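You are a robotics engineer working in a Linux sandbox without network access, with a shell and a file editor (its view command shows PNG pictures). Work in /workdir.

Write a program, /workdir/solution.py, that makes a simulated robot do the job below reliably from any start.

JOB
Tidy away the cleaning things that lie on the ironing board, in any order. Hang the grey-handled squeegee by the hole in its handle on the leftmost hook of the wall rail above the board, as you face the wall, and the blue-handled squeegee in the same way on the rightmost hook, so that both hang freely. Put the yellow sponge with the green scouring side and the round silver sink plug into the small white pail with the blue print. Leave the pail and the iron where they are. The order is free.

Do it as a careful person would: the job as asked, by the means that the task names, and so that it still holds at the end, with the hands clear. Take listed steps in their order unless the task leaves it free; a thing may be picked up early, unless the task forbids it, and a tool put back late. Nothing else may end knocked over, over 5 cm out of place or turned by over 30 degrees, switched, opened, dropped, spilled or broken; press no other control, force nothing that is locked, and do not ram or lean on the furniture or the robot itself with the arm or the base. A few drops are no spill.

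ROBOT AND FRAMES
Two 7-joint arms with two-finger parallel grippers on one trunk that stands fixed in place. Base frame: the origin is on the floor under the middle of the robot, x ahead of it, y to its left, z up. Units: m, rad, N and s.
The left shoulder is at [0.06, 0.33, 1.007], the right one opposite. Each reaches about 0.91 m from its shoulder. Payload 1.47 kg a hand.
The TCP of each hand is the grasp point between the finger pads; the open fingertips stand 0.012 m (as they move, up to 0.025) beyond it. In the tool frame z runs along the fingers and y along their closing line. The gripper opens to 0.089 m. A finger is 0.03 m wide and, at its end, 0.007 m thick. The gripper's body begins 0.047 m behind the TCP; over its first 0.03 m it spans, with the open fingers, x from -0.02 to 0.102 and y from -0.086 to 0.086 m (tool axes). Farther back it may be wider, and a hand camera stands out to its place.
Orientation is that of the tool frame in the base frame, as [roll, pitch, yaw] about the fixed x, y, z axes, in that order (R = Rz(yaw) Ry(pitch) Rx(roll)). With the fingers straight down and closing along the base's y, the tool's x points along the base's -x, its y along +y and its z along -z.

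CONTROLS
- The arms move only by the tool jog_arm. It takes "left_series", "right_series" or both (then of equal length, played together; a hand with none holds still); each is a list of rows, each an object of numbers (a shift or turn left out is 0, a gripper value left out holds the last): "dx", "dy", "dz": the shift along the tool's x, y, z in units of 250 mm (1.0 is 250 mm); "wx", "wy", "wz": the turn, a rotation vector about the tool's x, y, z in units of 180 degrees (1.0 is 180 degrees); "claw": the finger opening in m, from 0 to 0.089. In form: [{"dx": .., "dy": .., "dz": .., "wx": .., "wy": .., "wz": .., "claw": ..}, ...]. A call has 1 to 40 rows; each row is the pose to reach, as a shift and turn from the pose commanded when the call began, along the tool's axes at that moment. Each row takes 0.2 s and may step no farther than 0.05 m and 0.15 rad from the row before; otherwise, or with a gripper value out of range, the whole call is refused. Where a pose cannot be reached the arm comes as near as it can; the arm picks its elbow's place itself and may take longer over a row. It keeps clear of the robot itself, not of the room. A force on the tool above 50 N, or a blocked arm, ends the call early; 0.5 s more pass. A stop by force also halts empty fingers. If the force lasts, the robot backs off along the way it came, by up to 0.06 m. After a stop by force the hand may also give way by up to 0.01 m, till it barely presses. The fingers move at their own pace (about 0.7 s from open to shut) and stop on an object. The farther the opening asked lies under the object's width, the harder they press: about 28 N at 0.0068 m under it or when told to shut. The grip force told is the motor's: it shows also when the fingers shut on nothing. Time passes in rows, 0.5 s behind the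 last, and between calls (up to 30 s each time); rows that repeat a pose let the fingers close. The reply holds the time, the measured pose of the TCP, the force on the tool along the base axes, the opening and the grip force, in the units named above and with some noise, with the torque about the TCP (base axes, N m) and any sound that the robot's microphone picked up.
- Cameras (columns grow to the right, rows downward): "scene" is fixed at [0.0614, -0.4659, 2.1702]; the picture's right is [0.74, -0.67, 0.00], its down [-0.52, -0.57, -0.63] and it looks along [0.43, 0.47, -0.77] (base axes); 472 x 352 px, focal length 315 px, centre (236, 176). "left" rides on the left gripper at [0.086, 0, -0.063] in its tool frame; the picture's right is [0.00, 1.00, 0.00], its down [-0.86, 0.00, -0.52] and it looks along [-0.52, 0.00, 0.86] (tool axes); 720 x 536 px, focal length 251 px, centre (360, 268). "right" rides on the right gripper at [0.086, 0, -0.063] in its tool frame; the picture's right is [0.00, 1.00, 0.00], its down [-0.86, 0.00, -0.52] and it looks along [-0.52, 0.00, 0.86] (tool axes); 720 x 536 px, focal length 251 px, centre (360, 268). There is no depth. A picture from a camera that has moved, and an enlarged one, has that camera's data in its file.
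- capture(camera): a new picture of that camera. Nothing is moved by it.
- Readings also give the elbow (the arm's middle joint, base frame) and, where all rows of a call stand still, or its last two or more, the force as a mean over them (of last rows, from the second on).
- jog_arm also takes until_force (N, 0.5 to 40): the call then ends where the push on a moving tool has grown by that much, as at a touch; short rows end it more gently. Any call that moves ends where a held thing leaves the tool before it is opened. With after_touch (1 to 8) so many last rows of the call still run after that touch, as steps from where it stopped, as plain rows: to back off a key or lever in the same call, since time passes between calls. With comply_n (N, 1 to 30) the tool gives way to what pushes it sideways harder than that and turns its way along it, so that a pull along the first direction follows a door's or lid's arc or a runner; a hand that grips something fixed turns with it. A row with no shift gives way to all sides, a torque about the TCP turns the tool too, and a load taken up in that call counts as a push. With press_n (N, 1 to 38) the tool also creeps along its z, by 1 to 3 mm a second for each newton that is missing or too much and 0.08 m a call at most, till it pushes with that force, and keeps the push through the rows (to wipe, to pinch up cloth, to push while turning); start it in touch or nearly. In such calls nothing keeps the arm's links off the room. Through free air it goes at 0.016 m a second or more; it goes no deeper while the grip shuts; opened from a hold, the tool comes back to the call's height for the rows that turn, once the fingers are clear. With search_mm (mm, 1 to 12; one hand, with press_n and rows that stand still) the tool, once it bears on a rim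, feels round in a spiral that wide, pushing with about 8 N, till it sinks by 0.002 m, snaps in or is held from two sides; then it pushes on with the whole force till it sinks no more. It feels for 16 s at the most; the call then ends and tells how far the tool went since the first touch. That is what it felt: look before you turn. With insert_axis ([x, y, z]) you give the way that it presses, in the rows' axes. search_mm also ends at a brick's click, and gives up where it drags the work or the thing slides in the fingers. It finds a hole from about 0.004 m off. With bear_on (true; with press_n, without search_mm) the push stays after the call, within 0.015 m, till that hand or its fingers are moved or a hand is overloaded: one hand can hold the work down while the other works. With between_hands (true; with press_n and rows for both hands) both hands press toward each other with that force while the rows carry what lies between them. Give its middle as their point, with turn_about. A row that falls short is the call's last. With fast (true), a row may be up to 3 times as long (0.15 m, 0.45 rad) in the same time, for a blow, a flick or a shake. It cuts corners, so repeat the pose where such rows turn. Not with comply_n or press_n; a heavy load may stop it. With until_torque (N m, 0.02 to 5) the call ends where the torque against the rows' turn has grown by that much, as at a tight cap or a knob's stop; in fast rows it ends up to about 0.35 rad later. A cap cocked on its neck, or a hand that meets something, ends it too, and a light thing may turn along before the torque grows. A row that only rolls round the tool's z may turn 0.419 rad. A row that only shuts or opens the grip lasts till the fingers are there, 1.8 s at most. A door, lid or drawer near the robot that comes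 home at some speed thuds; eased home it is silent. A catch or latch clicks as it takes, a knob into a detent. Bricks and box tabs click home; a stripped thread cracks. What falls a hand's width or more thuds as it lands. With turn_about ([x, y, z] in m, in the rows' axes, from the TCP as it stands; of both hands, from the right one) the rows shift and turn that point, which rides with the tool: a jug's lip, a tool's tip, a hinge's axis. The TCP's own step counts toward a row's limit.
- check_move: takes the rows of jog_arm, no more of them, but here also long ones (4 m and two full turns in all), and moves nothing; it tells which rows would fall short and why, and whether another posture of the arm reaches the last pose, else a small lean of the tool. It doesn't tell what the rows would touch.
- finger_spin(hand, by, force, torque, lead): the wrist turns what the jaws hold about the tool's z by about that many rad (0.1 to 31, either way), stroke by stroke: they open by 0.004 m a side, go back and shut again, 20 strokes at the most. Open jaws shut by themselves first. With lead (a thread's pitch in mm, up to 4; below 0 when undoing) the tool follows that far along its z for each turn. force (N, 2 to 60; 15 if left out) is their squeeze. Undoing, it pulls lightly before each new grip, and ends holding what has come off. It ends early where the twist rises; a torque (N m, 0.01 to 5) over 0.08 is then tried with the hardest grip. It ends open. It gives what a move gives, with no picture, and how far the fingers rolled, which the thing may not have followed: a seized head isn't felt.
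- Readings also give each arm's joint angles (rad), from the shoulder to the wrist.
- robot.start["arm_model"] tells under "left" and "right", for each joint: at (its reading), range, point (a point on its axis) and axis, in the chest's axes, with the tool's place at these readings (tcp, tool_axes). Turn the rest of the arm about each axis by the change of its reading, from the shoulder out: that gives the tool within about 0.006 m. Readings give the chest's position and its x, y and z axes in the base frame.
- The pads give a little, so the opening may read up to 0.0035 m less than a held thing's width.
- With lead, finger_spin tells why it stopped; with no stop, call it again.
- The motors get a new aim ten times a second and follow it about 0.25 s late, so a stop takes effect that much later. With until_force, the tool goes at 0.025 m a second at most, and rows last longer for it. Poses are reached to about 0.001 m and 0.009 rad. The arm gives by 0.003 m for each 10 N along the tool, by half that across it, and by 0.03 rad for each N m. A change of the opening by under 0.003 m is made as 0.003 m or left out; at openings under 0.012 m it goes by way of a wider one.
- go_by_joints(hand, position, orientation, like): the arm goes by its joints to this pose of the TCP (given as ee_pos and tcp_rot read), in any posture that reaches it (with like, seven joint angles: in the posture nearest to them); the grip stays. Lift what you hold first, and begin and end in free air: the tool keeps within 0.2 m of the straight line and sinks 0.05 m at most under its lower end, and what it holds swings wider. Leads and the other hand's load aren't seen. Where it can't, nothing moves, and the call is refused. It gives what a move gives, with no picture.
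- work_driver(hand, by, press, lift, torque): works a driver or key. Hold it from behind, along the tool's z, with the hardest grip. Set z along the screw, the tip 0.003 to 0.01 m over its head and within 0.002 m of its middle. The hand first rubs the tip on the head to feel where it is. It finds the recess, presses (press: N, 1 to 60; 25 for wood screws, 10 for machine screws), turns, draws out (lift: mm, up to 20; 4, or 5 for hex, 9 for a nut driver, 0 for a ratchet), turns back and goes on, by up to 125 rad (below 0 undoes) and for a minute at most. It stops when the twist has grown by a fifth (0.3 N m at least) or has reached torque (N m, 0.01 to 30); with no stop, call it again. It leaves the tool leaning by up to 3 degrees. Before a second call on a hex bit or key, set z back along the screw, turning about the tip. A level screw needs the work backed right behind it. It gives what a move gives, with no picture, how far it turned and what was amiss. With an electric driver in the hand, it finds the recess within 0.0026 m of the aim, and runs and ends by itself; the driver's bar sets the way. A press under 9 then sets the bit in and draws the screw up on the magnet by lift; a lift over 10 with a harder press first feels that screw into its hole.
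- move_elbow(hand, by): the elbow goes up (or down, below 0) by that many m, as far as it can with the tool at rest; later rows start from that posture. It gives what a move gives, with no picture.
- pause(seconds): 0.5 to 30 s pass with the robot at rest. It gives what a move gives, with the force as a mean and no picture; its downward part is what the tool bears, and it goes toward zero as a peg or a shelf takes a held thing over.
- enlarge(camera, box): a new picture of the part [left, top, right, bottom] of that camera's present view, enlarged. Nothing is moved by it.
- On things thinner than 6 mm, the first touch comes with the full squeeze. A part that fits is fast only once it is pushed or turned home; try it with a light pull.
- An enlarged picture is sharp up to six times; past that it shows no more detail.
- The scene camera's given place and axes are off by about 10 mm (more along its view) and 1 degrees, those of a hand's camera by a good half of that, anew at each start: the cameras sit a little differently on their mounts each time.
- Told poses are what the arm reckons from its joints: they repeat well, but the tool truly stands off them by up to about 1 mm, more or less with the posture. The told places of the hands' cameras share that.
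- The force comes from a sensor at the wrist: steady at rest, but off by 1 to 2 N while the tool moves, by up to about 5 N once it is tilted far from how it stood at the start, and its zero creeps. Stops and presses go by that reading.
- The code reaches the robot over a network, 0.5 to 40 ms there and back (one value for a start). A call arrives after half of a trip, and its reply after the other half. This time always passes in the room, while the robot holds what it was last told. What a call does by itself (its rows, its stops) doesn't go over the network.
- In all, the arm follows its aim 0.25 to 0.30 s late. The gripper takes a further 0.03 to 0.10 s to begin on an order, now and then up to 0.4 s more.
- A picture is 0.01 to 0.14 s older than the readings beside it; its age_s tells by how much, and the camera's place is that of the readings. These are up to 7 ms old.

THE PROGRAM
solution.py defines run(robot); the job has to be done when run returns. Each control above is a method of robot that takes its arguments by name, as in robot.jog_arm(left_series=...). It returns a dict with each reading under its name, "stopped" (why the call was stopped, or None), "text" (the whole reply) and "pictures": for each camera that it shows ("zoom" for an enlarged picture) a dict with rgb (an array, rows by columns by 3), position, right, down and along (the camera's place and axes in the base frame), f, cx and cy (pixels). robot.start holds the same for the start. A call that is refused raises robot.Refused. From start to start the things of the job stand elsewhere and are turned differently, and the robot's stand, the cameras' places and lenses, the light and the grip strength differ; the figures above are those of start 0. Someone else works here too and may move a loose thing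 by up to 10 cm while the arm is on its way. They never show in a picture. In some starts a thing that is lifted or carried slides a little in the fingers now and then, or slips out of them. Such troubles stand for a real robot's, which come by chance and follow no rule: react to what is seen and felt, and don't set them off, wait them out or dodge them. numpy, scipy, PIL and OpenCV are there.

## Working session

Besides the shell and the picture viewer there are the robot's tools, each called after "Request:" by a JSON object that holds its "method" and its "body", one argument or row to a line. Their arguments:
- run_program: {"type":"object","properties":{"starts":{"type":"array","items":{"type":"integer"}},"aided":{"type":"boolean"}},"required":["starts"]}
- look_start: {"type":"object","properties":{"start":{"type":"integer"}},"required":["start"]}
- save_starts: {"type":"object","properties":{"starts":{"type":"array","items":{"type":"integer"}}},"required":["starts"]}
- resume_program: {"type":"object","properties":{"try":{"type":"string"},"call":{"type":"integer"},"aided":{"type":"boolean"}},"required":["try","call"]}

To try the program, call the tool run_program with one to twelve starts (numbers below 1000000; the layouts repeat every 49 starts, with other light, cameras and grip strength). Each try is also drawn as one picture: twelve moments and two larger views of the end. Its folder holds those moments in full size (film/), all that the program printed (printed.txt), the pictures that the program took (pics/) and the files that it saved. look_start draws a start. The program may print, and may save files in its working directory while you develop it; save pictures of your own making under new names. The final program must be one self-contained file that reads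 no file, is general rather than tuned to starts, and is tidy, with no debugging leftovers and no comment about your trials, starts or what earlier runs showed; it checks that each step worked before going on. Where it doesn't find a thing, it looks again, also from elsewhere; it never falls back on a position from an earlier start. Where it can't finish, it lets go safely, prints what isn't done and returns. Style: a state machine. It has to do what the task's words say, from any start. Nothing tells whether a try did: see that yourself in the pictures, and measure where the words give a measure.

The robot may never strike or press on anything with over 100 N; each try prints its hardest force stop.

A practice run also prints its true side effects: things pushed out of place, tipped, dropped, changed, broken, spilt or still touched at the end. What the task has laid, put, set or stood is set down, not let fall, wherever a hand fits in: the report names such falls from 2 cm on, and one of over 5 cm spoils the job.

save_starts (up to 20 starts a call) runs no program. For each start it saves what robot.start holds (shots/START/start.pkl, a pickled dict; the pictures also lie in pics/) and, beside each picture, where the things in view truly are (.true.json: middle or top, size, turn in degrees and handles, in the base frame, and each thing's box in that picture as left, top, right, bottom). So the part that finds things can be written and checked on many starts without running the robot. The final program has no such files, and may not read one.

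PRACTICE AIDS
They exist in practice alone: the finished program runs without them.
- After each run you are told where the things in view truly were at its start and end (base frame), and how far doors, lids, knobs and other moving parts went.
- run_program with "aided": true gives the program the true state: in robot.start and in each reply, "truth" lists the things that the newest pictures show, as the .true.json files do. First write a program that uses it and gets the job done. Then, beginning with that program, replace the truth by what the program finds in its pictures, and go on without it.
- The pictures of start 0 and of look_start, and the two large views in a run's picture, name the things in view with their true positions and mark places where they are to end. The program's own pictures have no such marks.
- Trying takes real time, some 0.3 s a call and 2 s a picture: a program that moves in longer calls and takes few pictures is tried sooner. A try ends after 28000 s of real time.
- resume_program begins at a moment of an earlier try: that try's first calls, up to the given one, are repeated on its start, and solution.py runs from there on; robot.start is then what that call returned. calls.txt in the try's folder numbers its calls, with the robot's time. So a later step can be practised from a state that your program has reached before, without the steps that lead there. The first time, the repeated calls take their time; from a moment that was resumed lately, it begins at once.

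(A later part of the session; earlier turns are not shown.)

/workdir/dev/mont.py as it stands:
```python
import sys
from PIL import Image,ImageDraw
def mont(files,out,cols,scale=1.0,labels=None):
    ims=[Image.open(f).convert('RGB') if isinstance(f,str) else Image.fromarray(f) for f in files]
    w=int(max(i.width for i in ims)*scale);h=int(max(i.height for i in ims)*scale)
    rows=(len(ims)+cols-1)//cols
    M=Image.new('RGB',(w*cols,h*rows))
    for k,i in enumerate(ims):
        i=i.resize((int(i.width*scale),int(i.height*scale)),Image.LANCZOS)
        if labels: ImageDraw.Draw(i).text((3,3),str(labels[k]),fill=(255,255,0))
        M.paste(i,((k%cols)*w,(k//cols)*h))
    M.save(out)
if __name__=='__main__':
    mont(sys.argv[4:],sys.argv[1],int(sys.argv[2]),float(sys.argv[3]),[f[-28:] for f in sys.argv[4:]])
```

```bash
cd /workdir && cat parts/p6_motion.py; cat dev/devlib.py dev/mk.sh dev/exp_common.py
```

```text
# ---------------------------------------------------------------- moving the arms

Option = collections.namedtuple("Option", "cost index q")


class Arm:
    """One arm with its hand and camera."""

    def __init__(self, rig, hand):
        self.rig, self.robot, self.hand = rig, rig.robot, hand
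        self.kin = Kinematics(rig.robot.start, hand)
        self.aim = self.pose
        self.load = NO_LOAD
        self.mount = np.zeros(6)
        self.white = np.zeros(3)
        self.first_view = self.view(rig.robot.start["pictures"][hand])
        self.told_camera = inverse(self.pose) @ self.first_view.told

    def reading(self, name):
        return np.array(self.rig.readings[f"{self.hand}_{name}"], float)

    @property
    def pose(self):
        return pose(self.reading("ee_pos"), Rotation.from_euler("xyz", self.reading("tcp_rot")).as_matrix())

    @property
    def q(self):
        return self.reading("joint angles")

    @property
    def gap(self):
        return float(self.reading("finger_gap"))

    @property
    def camera(self):
        """The camera's pose in the tool frame."""
        return self.told_camera @ twist(self.mount)

    @property
    def other(self):
        return self.rig.arms["left" if self.hand == "right" else "right"]

    def tool_balls(self):
        return np.vstack([hand_balls(self.gap), self.load])

    def body(self, q=None):
        return self.kin.body(self.q if q is None else q, self.tool_balls())

    # looking

    def view(self, picture):
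        view = View(picture, self.mount, self.white)
        return view.hide(moved_balls(self.pose, hand_balls(self.gap)[:-3]))

    def look(self):
        picture = self.rig.note(self.robot.capture(camera=self.hand))["pictures"][self.hand]
        return self.view(picture).hide(self.other.body())

    def look_closely(self, points):
        """An enlarged picture that holds these points."""
        whole = self.first_view
        local = apply(inverse(self.pose @ self.camera), points)
        pixels = whole.centre + whole.f * local[:, :2] / np.maximum(local[:, 2:], 0.01)
        span = whole.size * np.clip((np.ptp(pixels, axis=0) / whole.size).max(), 1 / 6, 1)
        corner = np.clip((pixels.min(0) + pixels.max(0) - span) / 2, 0, whole.size - span)
        box = [int(round(v)) for v in np.r_[corner, corner + span]]
        return self.view(self.rig.note(self.robot.enlarge(camera=self.hand, box=box))["pictures"]["zoom"])

    def viewpoint(self, eye, target, camera_side):
        """The tool pose that puts the camera at the eye, looking at the target, on that side of the hand."""
        lens = self.camera
        axes = axes_from(np.subtract(target, eye), np.asarray(camera_side, float)) @ axes_from(lens[:3, 2], X).T
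        return pose(eye - axes @ lens[:3, 3], axes)

    # straight moves

    def jog(self, targets, **options):
        """One row for each pose; returns why the arm stopped early, or None."""
        for first in range(0, len(targets), 40):
            batch = targets[first:first + 40]
            sixes = [untwist(inverse(self.aim) @ target) / [0.25, 0.25, 0.25, np.pi, np.pi, np.pi] for target in batch]
            rows = [dict(zip(("dx", "dy", "dz", "wx", "wy", "wz"), map(float, six))) for six in sixes]
            stopped = self.call(self.robot.jog_arm, **{f"{self.hand}_series": rows}, **options)
            self.aim = self.pose if stopped or self.miss(batch[-1]) > 0.006 else batch[-1]
            if stopped:
                return stopped
        return None

    def call(self, control, **arguments):
        try:
            return self.rig.note(control(**arguments))["stopped"]
        except self.robot.Refused as refusal:
            raise Trouble(f"a move of the {self.hand} arm was refused: {refusal}") from None

    def miss(self, target):
        six = untwist(inverse(self.pose) @ target)
        return np.linalg.norm(six[:3]) + 0.05 * np.linalg.norm(six[3:])

    def slide(self, *targets, step=0.03, **options):
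        rows = [self.aim]
        for target in targets:
            rows += between(rows[-1], target, step, min(0.12, 8 * step))
        return self.jog(rows[1:], **options)

    def move(self, *targets, step=0.03):
        """A straight move through free air."""
        stopped = self.slide(*targets, step=step)
        if not stopped and self.miss(targets[-1]) > 0.006:
            stopped = self.slide(targets[-1], step=step)
        if stopped or self.miss(targets[-1]) > 0.01:
            raise Trouble(f"the {self.hand} hand did not get there: {stopped or 'out of reach'}")

    def settle(self, target, point=(0, 0, 0), within=0.0007):
        """Works off what is left between the target and the measured place of this point of the tool."""
        for _ in range(3):
            left = apply(target, point) - apply(self.pose, point)
            if np.linalg.norm(left) < within:
                return
            self.jog([pose(left) @ self.aim])
            self.aim = target

    def lower(self, target, force):
        """Goes gently to the target or to the first touch; returns by how much it stayed above the target."""
        self.slide(target, step=0.005, until_force=force)
        return self.pose[2, 3] - target[2, 3]

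    def claw(self, gap):
        self.call(self.robot.jog_arm, **{f"{self.hand}_series": [{"claw": float(gap)}]})

    def force(self):
        self.call(self.robot.pause, seconds=0.5)
        return self.reading("ft_force")

    # planning

    def postures(self, targets, seeds):
        """Postures for each of the target poses: the target's index and the joint angles."""
        index = np.repeat(np.arange(len(targets)), seeds)
        spread = np.tile(np.linspace(0, 1, seeds) ** 0.4, len(targets))[:, None]
        anywhere = self.rig.random.uniform(*SEED_RANGE.T, (len(index), 7))
        q, reached = self.kin.solve(targets[index], self.q + spread * (anywhere - self.q), 30, 0.2)
        turned = q + 2 * np.pi * np.round((self.q - q) / (2 * np.pi))
        q = np.where((turned > self.kin.limits[:, 0] + 1) & (turned < self.kin.limits[:, 1] - 1), turned, q)
        return index[reached], q[reached]

    def track(self, paths, q, tool_balls, obstacles):
        """Follows pose paths as straight moves do; gives the least room and the least slack on each."""
        room, slack = np.full(len(q), 1.0), np.full(len(q), 1.0)
        q = q.copy()
        for k in range(paths.shape[1]):
            live = np.flatnonzero((slack > 0) & (room > -0.03))
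            if not len(live):
                break
            after, reached = self.kin.solve(paths[live, k], q[live], 10, 0.0)
            smooth = np.abs(after - q[live]).max(1) < 0.8
            slack[live] = np.minimum(slack[live], np.where(reached & smooth, self.kin.slack(after), -1))
            room[live] = np.minimum(room[live], self.kin.clearance(after, tool_balls, obstacles))
            q[live] = after
        return room, slack

    def can_follow(self, path, obstacles):
        """Whether straight moves lead from the present posture along this path."""
        dense = [self.pose]
        for target in path:
            dense += between(dense[-1], target, 0.03, 0.15)
        room, slack = self.track(np.array([dense[1:]]), self.q[None], self.tool_balls(), obstacles)
        return room[0] > -0.008 and slack[0] > 0.08

    def options(self, paths, obstacles, tool_balls=None, costs=None, seeds=20):
        """Ways to follow one of these pose paths (of equal length), the best first."""
        paths = np.asarray(paths)
        index, q = self.postures(paths[:, 0], seeds)
        room, slack = self.track(paths[index], q, self.tool_balls() if tool_balls is None else tool_balls, obstacles)
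        cost = (0.15 * posture_distance(q, self.q) + 40 * np.maximum(0.03 - room, 0) + 3 * np.maximum(0.5 - slack, 0)
                + (0 if costs is None else np.asarray(costs)[index]))
        return [Option(cost[k], index[k], q[k]) for k in np.argsort(cost) if room[k] > 0 and slack[k] > 0.15]

    def route(self, goal, obstacles):
        """Postures that lead to the goal through free air, or None: two random trees grow till they meet."""
        start, balls, random = self.q, self.tool_balls(), self.rig.random
        ends = self.kin.clearance(np.array([start, goal]), balls, obstacles)

        def advance(a, b):
            q = np.linspace(a, b, int(posture_distance(a, b) / 0.05) + 2)
            needed = np.minimum(0.03, np.minimum(ends[0] + 0.04 * posture_distance(q, start),
                                                 ends[1] + 0.04 * posture_distance(q, goal)) - 0.004)
            blocked = np.flatnonzero(self.kin.clearance(q, balls, obstacles) < needed)
            return (q[max(blocked[0] - 3, 0)], False) if len(blocked) else (b, True)

        def grow(tree, target):
            branch = tree[np.argmin(posture_distance(np.array([branch[-1] for branch in tree]), target))]
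            end, arrived = advance(branch[-1], target)
            tree.append(branch + [end])
            return arrived

        def shorten(path):
            kept = [0]
            while kept[-1] < len(path) - 1:
                kept.append(next(k for k in range(len(path) - 1, kept[-1], -1)
                                 if k == kept[-1] + 1 or advance(path[kept[-1]], path[k])[1]))
            return [path[k] for k in kept]

        trees = [[start]], [[goal]]
        for attempt in range(260):
            one, two = trees[attempt % 2], trees[1 - attempt % 2]
            if attempt:
                sample = start + random.uniform() * (goal - start) + random.normal(0, 0.3 + attempt / 200, 7)
                grow(one, np.clip(sample, self.kin.limits[:, 0] + 0.3, self.kin.limits[:, 1] - 0.2).clip(BENT))
            if grow(two, one[-1][-1]):
                path = trees[0][-1] + trees[1][-1][-2::-1]
                for _ in range(3):
                    path = shorten(path)
                    path = [q for a, b in zip(path, path[1:]) for q in np.linspace(a, b, 3, endpoint=False)] + [goal]
                    path = shorten(path[::-1])[::-1]
                return path[1:]
        return None

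    def travel(self, route):
        """Goes along a route by the joints; False where the robot refuses a part of it."""
        begin = self.q
        for corner in route:
            count = int(np.ceil(posture_distance(begin, corner) / 0.8 + 1e-6))
            for q in np.linspace(begin, corner, count + 1)[1:]:
                target = self.kin.tool_pose(q)[0]
                try:
                    stopped = self.call(self.robot.go_by_joints, hand=self.hand, position=target[:3, 3].tolist(),
                                        orientation=Rotation.from_matrix(target[:3, :3]).as_euler("xyz").tolist(),
                                        like=q.tolist())
                except Trouble as trouble:
                    print(trouble)
                    return False
                self.aim = self.pose if stopped else target
                if stopped:
                    raise Trouble(f"the {self.hand} arm was stopped on its way: {stopped}")
            begin = corner
        return True

    def go(self, options, obstacles):
        """Goes to the first posture of the best option that has a free route; returns that option's index."""
        obstacles = obstacles + [Balls(self.other.body() + [0, 0, 0, 0.02])]
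        tried = []
        for option in options:
            if len(tried) < 6 and all(posture_distance(option.q, q) > 0.3 for q in tried):
                tried.append(option.q)
                route = self.route(option.q, obstacles)
                if route is not None and self.travel(route):
                    return option.index
        raise Trouble(f"the {self.hand} arm finds no free way")

    def go_to(self, targets, obstacles, costs=None):
        """Goes to one of these tool poses."""
        around = obstacles + [Balls(self.other.body() + [0, 0, 0, 0.02])]
        return self.go(self.options(np.asarray(targets)[:, None], around, costs=costs, seeds=10), obstacles)


class Rig:
    """The robot and its newest readings."""

    def __init__(self, robot):
        self.robot = robot
        self.readings = dict(robot.start)
        self.random = np.random.default_rng(0)
        self.arms = {hand: Arm(self, hand) for hand in HANDS}

    def note(self, reply):
        self.readings.update(reply)
        return reply
import sys,glob,pickle,json,time,os
sys.path.insert(0,'/workdir/dev')
from mont import mont
src=''.join(open(f).read() for f in sorted(glob.glob('/workdir/parts/p[1-9]*.py')))+open('/workdir/dev/exp_common.py').read()
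open('/tmp/_src.py','w').write(src)
exec(compile(src,'/tmp/_src.py','exec'))
_View=View
def View(p,mount=None,white=None): return _View(p,np.zeros(6) if mount is None else mount,np.zeros(3) if white is None else white)
def loadv(path,mount=None):
    d=pickle.load(open(path,'rb')); t=d['told']
    v=View(dict(rgb=d['rgb'],position=t[:3,3],right=t[:3,0],along=t[:3,2],f=d['f'],cx=d['centre'][0],cy=d['centre'][1]),d.get('mount') if mount is None else mount); v.extra=d['extra']; v.tool=d.get('tool'); v.clear=d.get('clear',v.clear); return v
def shot(s):
    d=pickle.load(open(f'/workdir/shots/{s}/start.pkl','rb')); t=json.load(open(f'/workdir/shots/{s}/pics/000_scene.true.json'))['things']
    return d,t
class Fake:
    class Refused(Exception): pass
    def __init__(s,start,truth=None):
        s.start=dict(start); s.start['truth']=truth; s.kin={h:Kinematics(start,h) for h in HANDS}; s.q={h:s.kin[h].rest.copy() for h in HANDS}; s.gap={h:0.089 for h in HANDS}; s.calls=0; s.travelled=0; s.log=[]
        s.cam={h:inverse(s.kin[h].tool)@View(start['pictures'][h]).told for h in HANDS}
    def rep(s):
        s.calls+=1; r=dict(stopped=None,pictures={},clock=0,truth=s.start['truth'])
        for h in HANDS:
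            T=s.kin[h].tool_pose(s.q[h])[0]; r[h+'_ee_pos']=T[:3,3].tolist(); r[h+'_tcp_rot']=Rotation.from_matrix(T[:3,:3]).as_euler('xyz').tolist()
            r[h+'_joint angles']=s.q[h].tolist(); r[h+'_finger_gap']=s.gap[h]; r[h+'_ft_force']=[0,0,0]; r[h+'_ft_torque']=[0,0,0]
        return r
    def jog_arm(s,left_series=None,right_series=None,**kw):
        for h,rows in(('left',left_series),('right',right_series)):
            if not rows: continue
            T0=s.kin[h].tool_pose(s.q[h])[0]
            for r in rows:
                T=T0@twist(np.array([r.get(k,0) for k in('dx','dy','dz','wx','wy','wz')])*[.25,.25,.25,np.pi,np.pi,np.pi])
                q,ok=s.kin[h].solve(T,s.q[h][None],15,0.0); s.q[h]=q[0]
                if not ok[0]: print('fake: row short',h)
                if 'claw' in r: s.gap[h]=max(r['claw'],0.027)
        return s.rep()
    def go_by_joints(s,hand,position,orientation,like):
        s.travelled+=np.linalg.norm((s.q[hand]-like)*JOINT_WEIGHTS); s.q[hand]=np.array(like); return s.rep()
    def pause(s,seconds): return s.rep()
    def pic(s,h):
        T=s.kin[h].tool_pose(s.q[h])[0]@s.cam[h]; return dict(s.start['pictures'][h],position=T[:3,3],right=T[:3,0],down=T[:3,1],along=T[:3,2])
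    def capture(s,camera): return dict(s.rep(),pictures={camera:s.pic(camera)})
    def enlarge(s,camera,box): return dict(s.rep(),pictures={'zoom':s.pic(camera)})

def alltruth(s):
    T={}
    for cam in('scene','left','right'):
        for x in json.load(open(f'/workdir/shots/{s}/pics/000_{cam}.true.json'))['things']:
            T.setdefault(x['name'],{})[tuple(x.get('centre',x.get('top')))]=x
    return {k:list(v.values()) for k,v in T.items()}
def startviews(d):
    out=[]
    for h in HANDS:
        T=pose(d[h+'_ee_pos'],Rotation.from_euler('xyz',d[h+'_tcp_rot']).as_matrix())
        out.append(View(d['pictures'][h]).hide(moved_balls(T,hand_balls(0.089)[:-3])))
    return out
def draw(view,outline,frame,im=None,col=(255,0,0)):
    im=view.rgb.copy() if im is None else im
    p=apply(frame,outline.points); side=unit(np.cross(p-view.eye,outline.tangents@frame[:3,:3].T))
    for u in view.project(p+side*outline.bulges[:,None]):
        if np.abs(u).max()<5000: cv2.circle(im,(int(u[0]),int(u[1])),1,col,-1)
    return im
#!/bin/bash
# experiment build: parts + dev helpers + given script
cd /workdir; cat parts/p1*.py parts/p2*.py parts/p3*.py $(ls parts/p4*.py parts/p5*.py 2>/dev/null) parts/p6*.py dev/exp_common.py $1 > solution.py

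import pickle
from PIL import Image
np.set_printoptions(precision=4,suppress=True,linewidth=200)
def keep(name,view,extra=None):
    Image.fromarray(view.rgb).save(name+'.png')
    pickle.dump(dict(rgb=view.rgb,told=view.told,f=view.f,centre=view.centre,tool=view.tool,extra=extra),open(name+'.pkl','wb'))
def true_room(truth):
    T={t['name']:t for t in truth}
    l=np.array(T['left laundry hook rail hook']['top']);r=np.array(T['right laundry hook rail hook']['top']);y=unit(l-r)
    F=pose(np.r_[l[:2],0],np.c_[np.cross(y,Z),y,Z])
    obs=[Box(F,[0.075,-3,0],[1,3,3]),Box(F,[-3,-2,0],[1,-1.08,3]),Box(F,[-0.25,0.33,1.32],[1,2,2.2]),Box(F,[-0.12,0.36,1.18],[1,2,1.4]),
         Box(np.eye(4),[-2,-2,0],[2,2,0.879]),Column(T['yogurt pail']['centre'],0.062,0.995)]
    if 'iron heat dial' in T: c=np.array(T['iron heat dial']['centre']); obs.append(Box(pose(c*[1,1,0],F[:3,:3]),[-0.16,-0.06,0],[0.13,0.06,1.015]))
    rail=Box(F,[-0.018,-0.56,1.55],[0.1,0.06,1.635])
    return F,obs,rail,l,r
def goto(arm,T,obs):
    o=arm.options(np.array(T).reshape(-1,1,4,4),obs+[arm.other.body()])
    if not o: print('no option'); return None
    return arm.go(o,obs+[arm.other.body()])
SQ_BALLS=np.vstack([chain([0,0,0],[-0.12,0,0],0.016,6),chain([-0.145,-0.11,0],[-0.145,0.11,0],0.022,8)])
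def grip(alpha,d,clear=0.003):
    a=np.radians(alpha); h=0.016*np.sin(a)+0.0245*np.cos(a)+clear-0.012
    return pose([-d,0,h],axes_from([np.sin(a),0,-np.cos(a)],Z+X))
def athook(F,site,x,z,phi,y=0):
    p=np.radians(phi); return pose(site,F[:3,:3])@pose([x,y,z])@turn([0,-p,0])
def state(a,G,F,site):
    S=inverse(pose(site,F[:3,:3]))@a.pose@inverse(G); return np.r_[S[:3,3]*1000,np.degrees(np.arctan2(S[2,0],S[0,0]))].round(1)
```

View /workdir/start0/pics/000_scene.png

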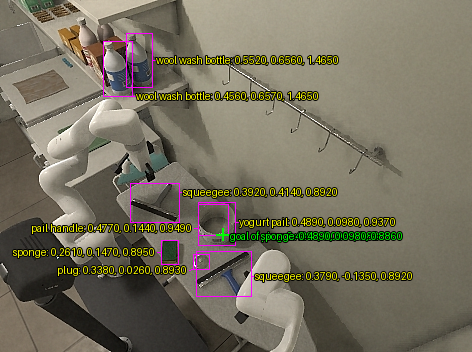

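```bash
cd /workdir && cat shots/0/pics/000_scene.true.json | head -150; cat dev/e3.py dev/e4.py dev/cal1.py dev/mont.py dev/reach.py; ls runs
```

```text
{"time_s": 0.0, "things": [{"name": "plug", "centre": [0.338, 0.026, 0.893], "size": [0.068, 0.068, 0.027], "yaw": 4.0, "tilt": 0, "foot_top_z": [0.879, 0.906], "handles": [[0.338, 0.026, 0.902]], "box": [193, 254, 209, 269]}, {"name": "yogurt pail", "centre": [0.489, 0.098, 0.937], "size": [0.162, 0.162, 0.115], "yaw": -165.0, "tilt": 0, "foot_top_z": [0.879, 0.994], "box": [198, 202, 235, 245]}, {"name": "squeegee", "centre": [0.392, 0.414, 0.892], "size": [0.25, 0.18, 0.025], "yaw": 116.0, "tilt": 0, "foot_top_z": [0.879, 0.904], "handles": [[0.422, 0.429, 0.891]], "box": [130, 183, 179, 222]}, {"name": "left laundry hook rail hook", "top": [0.64, 0.2, 1.555], "size": [0.008, 0.015], "yaw": -90.0}, {"name": "squeegee", "centre": [0.379, -0.135, 0.892], "size": [0.25, 0.18, 0.025], "yaw": -10.0, "tilt": 0, "foot_top_z": [0.879, 0.904], "handles": [[0.373, -0.168, 0.891]], "box": [196, 251, 251, 296]}, {"name": "right laundry hook rail hook", "top": [0.64, -0.3, 1.555], "size": [0.008, 0.015], "yaw": -90.0}, {"name": "sponge", "centre": [0.261, 0.147, 0.895], "size": [0.095, 0.065, 0.032], "yaw": 52.0, "tilt": 0, "foot_top_z": [0.879, 0.911], "box": [161, 240, 178, 264]}, {"name": "pail handle", "centre": [0.477, 0.144, 0.949], "handles": [[0.47, 0.17, 0.931]], "moves": "turns", "axis": [0.97, 0.26, 0.0], "pivot": [0.489, 0.098, 0.979], "now": -0.0, "shut_open": [0.0, 200.0], "box": [198, 204, 228, 235]}, {"name": "wool wash bottle", "centre": [0.456, 0.657, 1.465], "size": [0.08, 0.08, 0.21], "yaw": -117.0, "tilt": 0, "foot_top_z": [1.36, 1.57], "box": [103, 41, 132, 96]}, {"name": "iron heat dial", "centre": [0.425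, 0.647, 0.939], "handles": [[0.425, 0.647, 0.94]], "moves": "turns", "axis": [0.0, 0.0, -1.0], "pivot": [0.425, 0.647, 0.934], "now": 0.0, "shut_open": [0.0, 270.0]}, {"name": "wool wash bottle", "centre": [0.552, 0.656, 1.465], "size": [0.08, 0.08, 0.21], "yaw": -98.0, "tilt": 0, "foot_top_z": [1.36, 1.57], "box": [126, 33, 152, 87]}]}def patch(robot):
    for h in HANDS:
        if h not in robot.start['pictures']:
            robot.start['pictures'][h]=robot.capture(camera=h)['pictures'][h]
def setup(robot):
    patch(robot)
    rig=Rig(robot); F,obs,rail,lh,rh=true_room(robot.start['truth'])
    a=rig.arms['right']; o=a.other; a.mount=np.array([-5.8,1.1,7.0,-5.1,2.7,10.1])*1e-3; o.mount=np.array([0.3,-2.7,0.5,-3.7,14.4,-18.8])*1e-3
    G=np.array([[0.6224,-0.0021,0.7827,-0.0793],[0.0014,-1.,-0.0038,-0.0002],[0.7827,0.0035,-0.6224,0.0191],[0,0,0,1]]); G[:3,:3]=axes_from(G[:3,2],G[:3,0])
    G=pose([0,0.0012,0])@G
    return rig,a,o,F,rh+[0,-0.0006,0],G
def run(robot):
    rig,a,o,F,site,G=setup(robot)
    def tr(r): return [(t['centre'],t['tilt']) for t in r.get('truth',[]) if t['name']=='squeegee' and t['centre'][2]>1]
    print(state(a,G,F,site))
    a.claw(0.05); print(a.force(),a.gap)
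    keep('r1',o.look_closely(site+[-0.02,0,-0.06],330)); print(tr(rig.readings))
    a.slide(pose(-0.06*F[:3,0])@a.pose,step=0.015); print(a.force())
    keep('r4',o.look_closely(site+[0,0,0],130)); print(tr(rig.readings))
def run(robot):
    rig=Rig(robot); F,obs,rail,lh,rh=true_room(robot.start['truth']); obs.append(rail); obs.append(Column([0.415,-0.088],0.09,1.0))
    a=rig.arms['right']; o=a.other; a.mount=np.array([-5.8,1.1,7.0,-5.1,2.7,10.1])*1e-3; o.mount=np.array([0.3,-2.7,0.5,-3.7,14.4,-18.8])*1e-3
    def shoot(arm,name,tgt,az,tilt,dist,r):
        s=heading(np.radians(az)); t=np.radians(tilt); eye=tgt+dist*(np.cos(t)*Z+np.sin(t)*s)
        if goto(arm,[arm.viewpoint(eye,tgt,k) for k in(s+Z*1.5,-s-Z*1.5,np.cross(s,Z),-np.cross(s,Z))],obs) is not None:
            keep(name,arm.look_closely(tgt+r*np.r_[np.eye(3),-np.eye(3)]))
    plug=np.array([0.26,-0.136,0.89]); pail=np.array([0.415,-0.088,0.94]); sq=np.array([0.315,-0.313,0.89])
    shoot(a,'plug0',plug,-90,0,0.2,0.04); shoot(a,'plug1',plug,-90,70,0.25,0.04); shoot(a,'pail0',pail,-90,0,0.27,0.08); shoot(a,'pail1',pail,-90,70,0.3,0.08)
    shoot(a,'sq0',sq,-90,0,0.25,0.12); shoot(a,'sq1',sq,180,55,0.25,0.09)
    shoot(o,'grey0',np.array([0.407,0.19,0.89]),90,0,0.25,0.12)
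from devlib import *
D='runs/008_start39/'
def fit(V,mid,freef=False,x=None):
    x=np.r_[np.zeros(6),0.879,0] if x is None else x
    def setx(x):
        for v in V: v.remount(x[:6]); v.f=251.4*(1+x[7]*freef)
    for S in(25,5):
        setx(x); M=fabric_matches(V,mid,x[6],S)
        def f(x):
            setx(x); return np.concatenate([(V[a].on_plane(ua,x[6]*Z)-V[b].on_plane(ub,x[6]*Z))[:,:2].ravel()*1000 for a,b,ua,ub in M]+[x[7:]])
        r=least_squares(f,x,loss='cauchy',f_scale=0.5,x_scale=0.01); x=r.x
    print(sum(len(m[2]) for m in M),len(M),(x*1000).round(1),np.median(np.abs(r.fun)).round(2),np.percentile(np.abs(r.fun),90).round(2)); return x
for h,mid in(('right',np.array([0.33,-0.42,0.879])),('left',np.array([0.31,0.30,0.879]))):
    V=[loadv(f) for f in sorted(glob.glob(D+h+'_cal*.pkl'))]; print(h,len(V),[(v.pose[:3,2].round(1).tolist(),v.tool[:3,0].round(1).tolist()) for v in V])
    t=time.time();fit(V,mid);print(time.time()-t);fit(V,mid,True)
    if h=='right':
        for sub in((0,1,2,4),(0,2,4,6),(1,3,5),(0,1,2,3),(0,1,4,5),(0,3,4,7),(1,2,5,6)):
            if max(sub)<len(V): print(sub,end=' ');fit([V[i] for i in sub],mid)
import sys
from PIL import Image,ImageDraw
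def mont(files,out,cols,scale=1.0,labels=None):
    ims=[Image.open(f).convert('RGB') if isinstance(f,str) else Image.fromarray(f) for f in files]
    w=int(max(i.width for i in ims)*scale);h=int(max(i.height for i in ims)*scale)
    rows=(len(ims)+cols-1)//cols
    M=Image.new('RGB',(w*cols,h*rows))
    for k,i in enumerate(ims):
        i=i.resize((int(i.width*scale),int(i.height*scale)),Image.LANCZOS)
        if labels: ImageDraw.Draw(i).text((3,3),str(labels[k]),fill=(255,255,0))
        M.paste(i,((k%cols)*w,(k//cols)*h))
    M.save(out)
if __name__=='__main__':
    mont(sys.argv[4:],sys.argv[1],int(sys.argv[2]),float(sys.argv[3]),[f[-28:] for f in sys.argv[4:]])
import sys; sys.path.insert(0,'/workdir/dev')
from devlib import *
def need(T,sh):
    P=T[:3,3]-0.2466*T[:3,2]-sh; h=P@T[:3,2]; rho=np.linalg.norm(P-h*T[:3,2]); return np.hypot(rho-0.076,h)
for s in range(49):
    d,t=shot(s); T={}
    for cam in('scene','left','right'):
        for x in json.load(open(f'/workdir/shots/{s}/pics/000_{cam}.true.json'))['things']:
            T.setdefault(x['name'],{})[tuple(x.get('centre',x.get('top')))]=x
    L=T.get('left laundry hook rail hook'); R=T.get('right laundry hook rail hook')
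    out=f'{s:2d} '
    l=np.array(list(L)[0]) if L else None; r=np.array(list(R)[0]) if R else None
    if l is None and r is None: print(s,'none'); continue
    yaw=np.radians(list((L or R).values())[0]['yaw']+90); y=heading(yaw+np.pi/2)
    if l is None: l=r+0.5*y
    if r is None: r=l-0.5*y
    F=pose(np.r_[l[:2],0],np.c_[np.cross(y,Z),y,Z])
    out+=f'{l[:2]} '
    for site in(l,r):
        v=[min(need(athook(F,site,-0.015,0.011,ph)@grip(al,dd),np.array([0.06,sy,1.007])) for sy in(.33,-.33)) for al,dd,ph in((52,0.08,15),(58,0.09,20),(65,0.095,22))]
        out+=' | '+' '.join('%.3f'%x for x in v)
    iron=apply(inverse(F),list(T['iron'])[0])[:2] if 'iron' in T else None
    print(out,'iron',None if iron is None else iron.round(2))
004_start0
005_start22
006_start22
006_start39
007_start22
008_start39
009_start39
010_start39
011_start39
012_start39
013_start39
014_start39
015_start39
016_start39
017_start39
018_start39
019_start39
```

```bash
cd /workdir && python dev/mont.py view/a.png 3 0.62 shots/{0,5,18,22,30,41}/pics/000_left.png shots/{0,5,18,22,30,41}/pics/000_right.png && python dev/mont.py view/b.png 3 1.0 shots/{3,5,18,22,30,41}/pics/000_scene.png; ls runs/008_start39 runs/019_start39 runs/004_start0 runs/005_start22
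```

```text
runs/004_start0:
calls.txt
film
film.png
hook_front.pkl
hook_front.png
hook_front_z.pkl
hook_front_z.png
hook_side.pkl
hook_side.png
hook_side2.pkl
hook_side2.png
hook_side2_z.pkl
hook_side2_z.png
hook_side_z.pkl
hook_side_z.png
pics
printed.txt
rail_far.pkl
rail_far.png
solution.py
sq_side.pkl
sq_side.png
sq_side_z.pkl
sq_side_z.png
sq_top.pkl
sq_top.png
sq_top_z.pkl
sq_top_z.png

runs/005_start22:
arm0.pkl
arm0.png
arm0_state.pkl
arm1.pkl
arm1.png
arm1_state.pkl
arm2.pkl
arm2.png
arm2_state.pkl
calls.txt
film
film.png
gb0.02z.pkl
gb0.02z.png
gb0.02z_state.pkl
gb0.06z.pkl
gb0.06z.png
gb0.06z_state.pkl
gb0.089z.pkl
gb0.089z.png
gb0.089z_state.pkl
gx0.02.pkl
gx0.02.png
gx0.02_state.pkl
gx0.02z.pkl
gx0.02z.png
gx0.089.pkl
gx0.089.png
gx0.089_state.pkl
gx0.089z.pkl
gx0.089z.png
gy0.02z.pkl
gy0.02z.png
gy0.02z_state.pkl
gy0.06z.pkl
gy0.06z.png
gy0.06z_state.pkl
gy0.089z.pkl
gy0.089z.png
gy0.089z_state.pkl
pics
printed.txt
solution.py

runs/008_start39:
calls.txt
film
film.png
left_cal0.pkl
left_cal0.png
left_cal1.pkl
left_cal1.png
left_cal2.pkl
left_cal2.png
left_cal3.pkl
left_cal3.png
left_cal4.pkl
left_cal4.png
left_cal5.pkl
left_cal5.png
left_fing.pkl
left_fing.png
pics
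printed.txt
right_cal0.pkl
right_cal0.png
right_cal1.pkl
right_cal1.png
right_cal2.pkl
right_cal2.png
right_cal3.pkl
right_cal3.png
right_cal4.pkl
right_cal4.png
right_cal5.pkl
right_cal5.png
right_cal6.pkl
right_cal6.png
right_cal7.pkl
right_cal7.png
right_cal8.pkl
right_cal8.png
right_fing.pkl
right_fing.png
solution.py

runs/019_start39:
calls.txt
film
film.png
pail0.pkl
pail0.png
pail1.pkl
pail1.png
pics
plug0.pkl
plug0.png
plug1.pkl
plug1.png
printed.txt
solution.py
sq0.pkl
sq0.png
```

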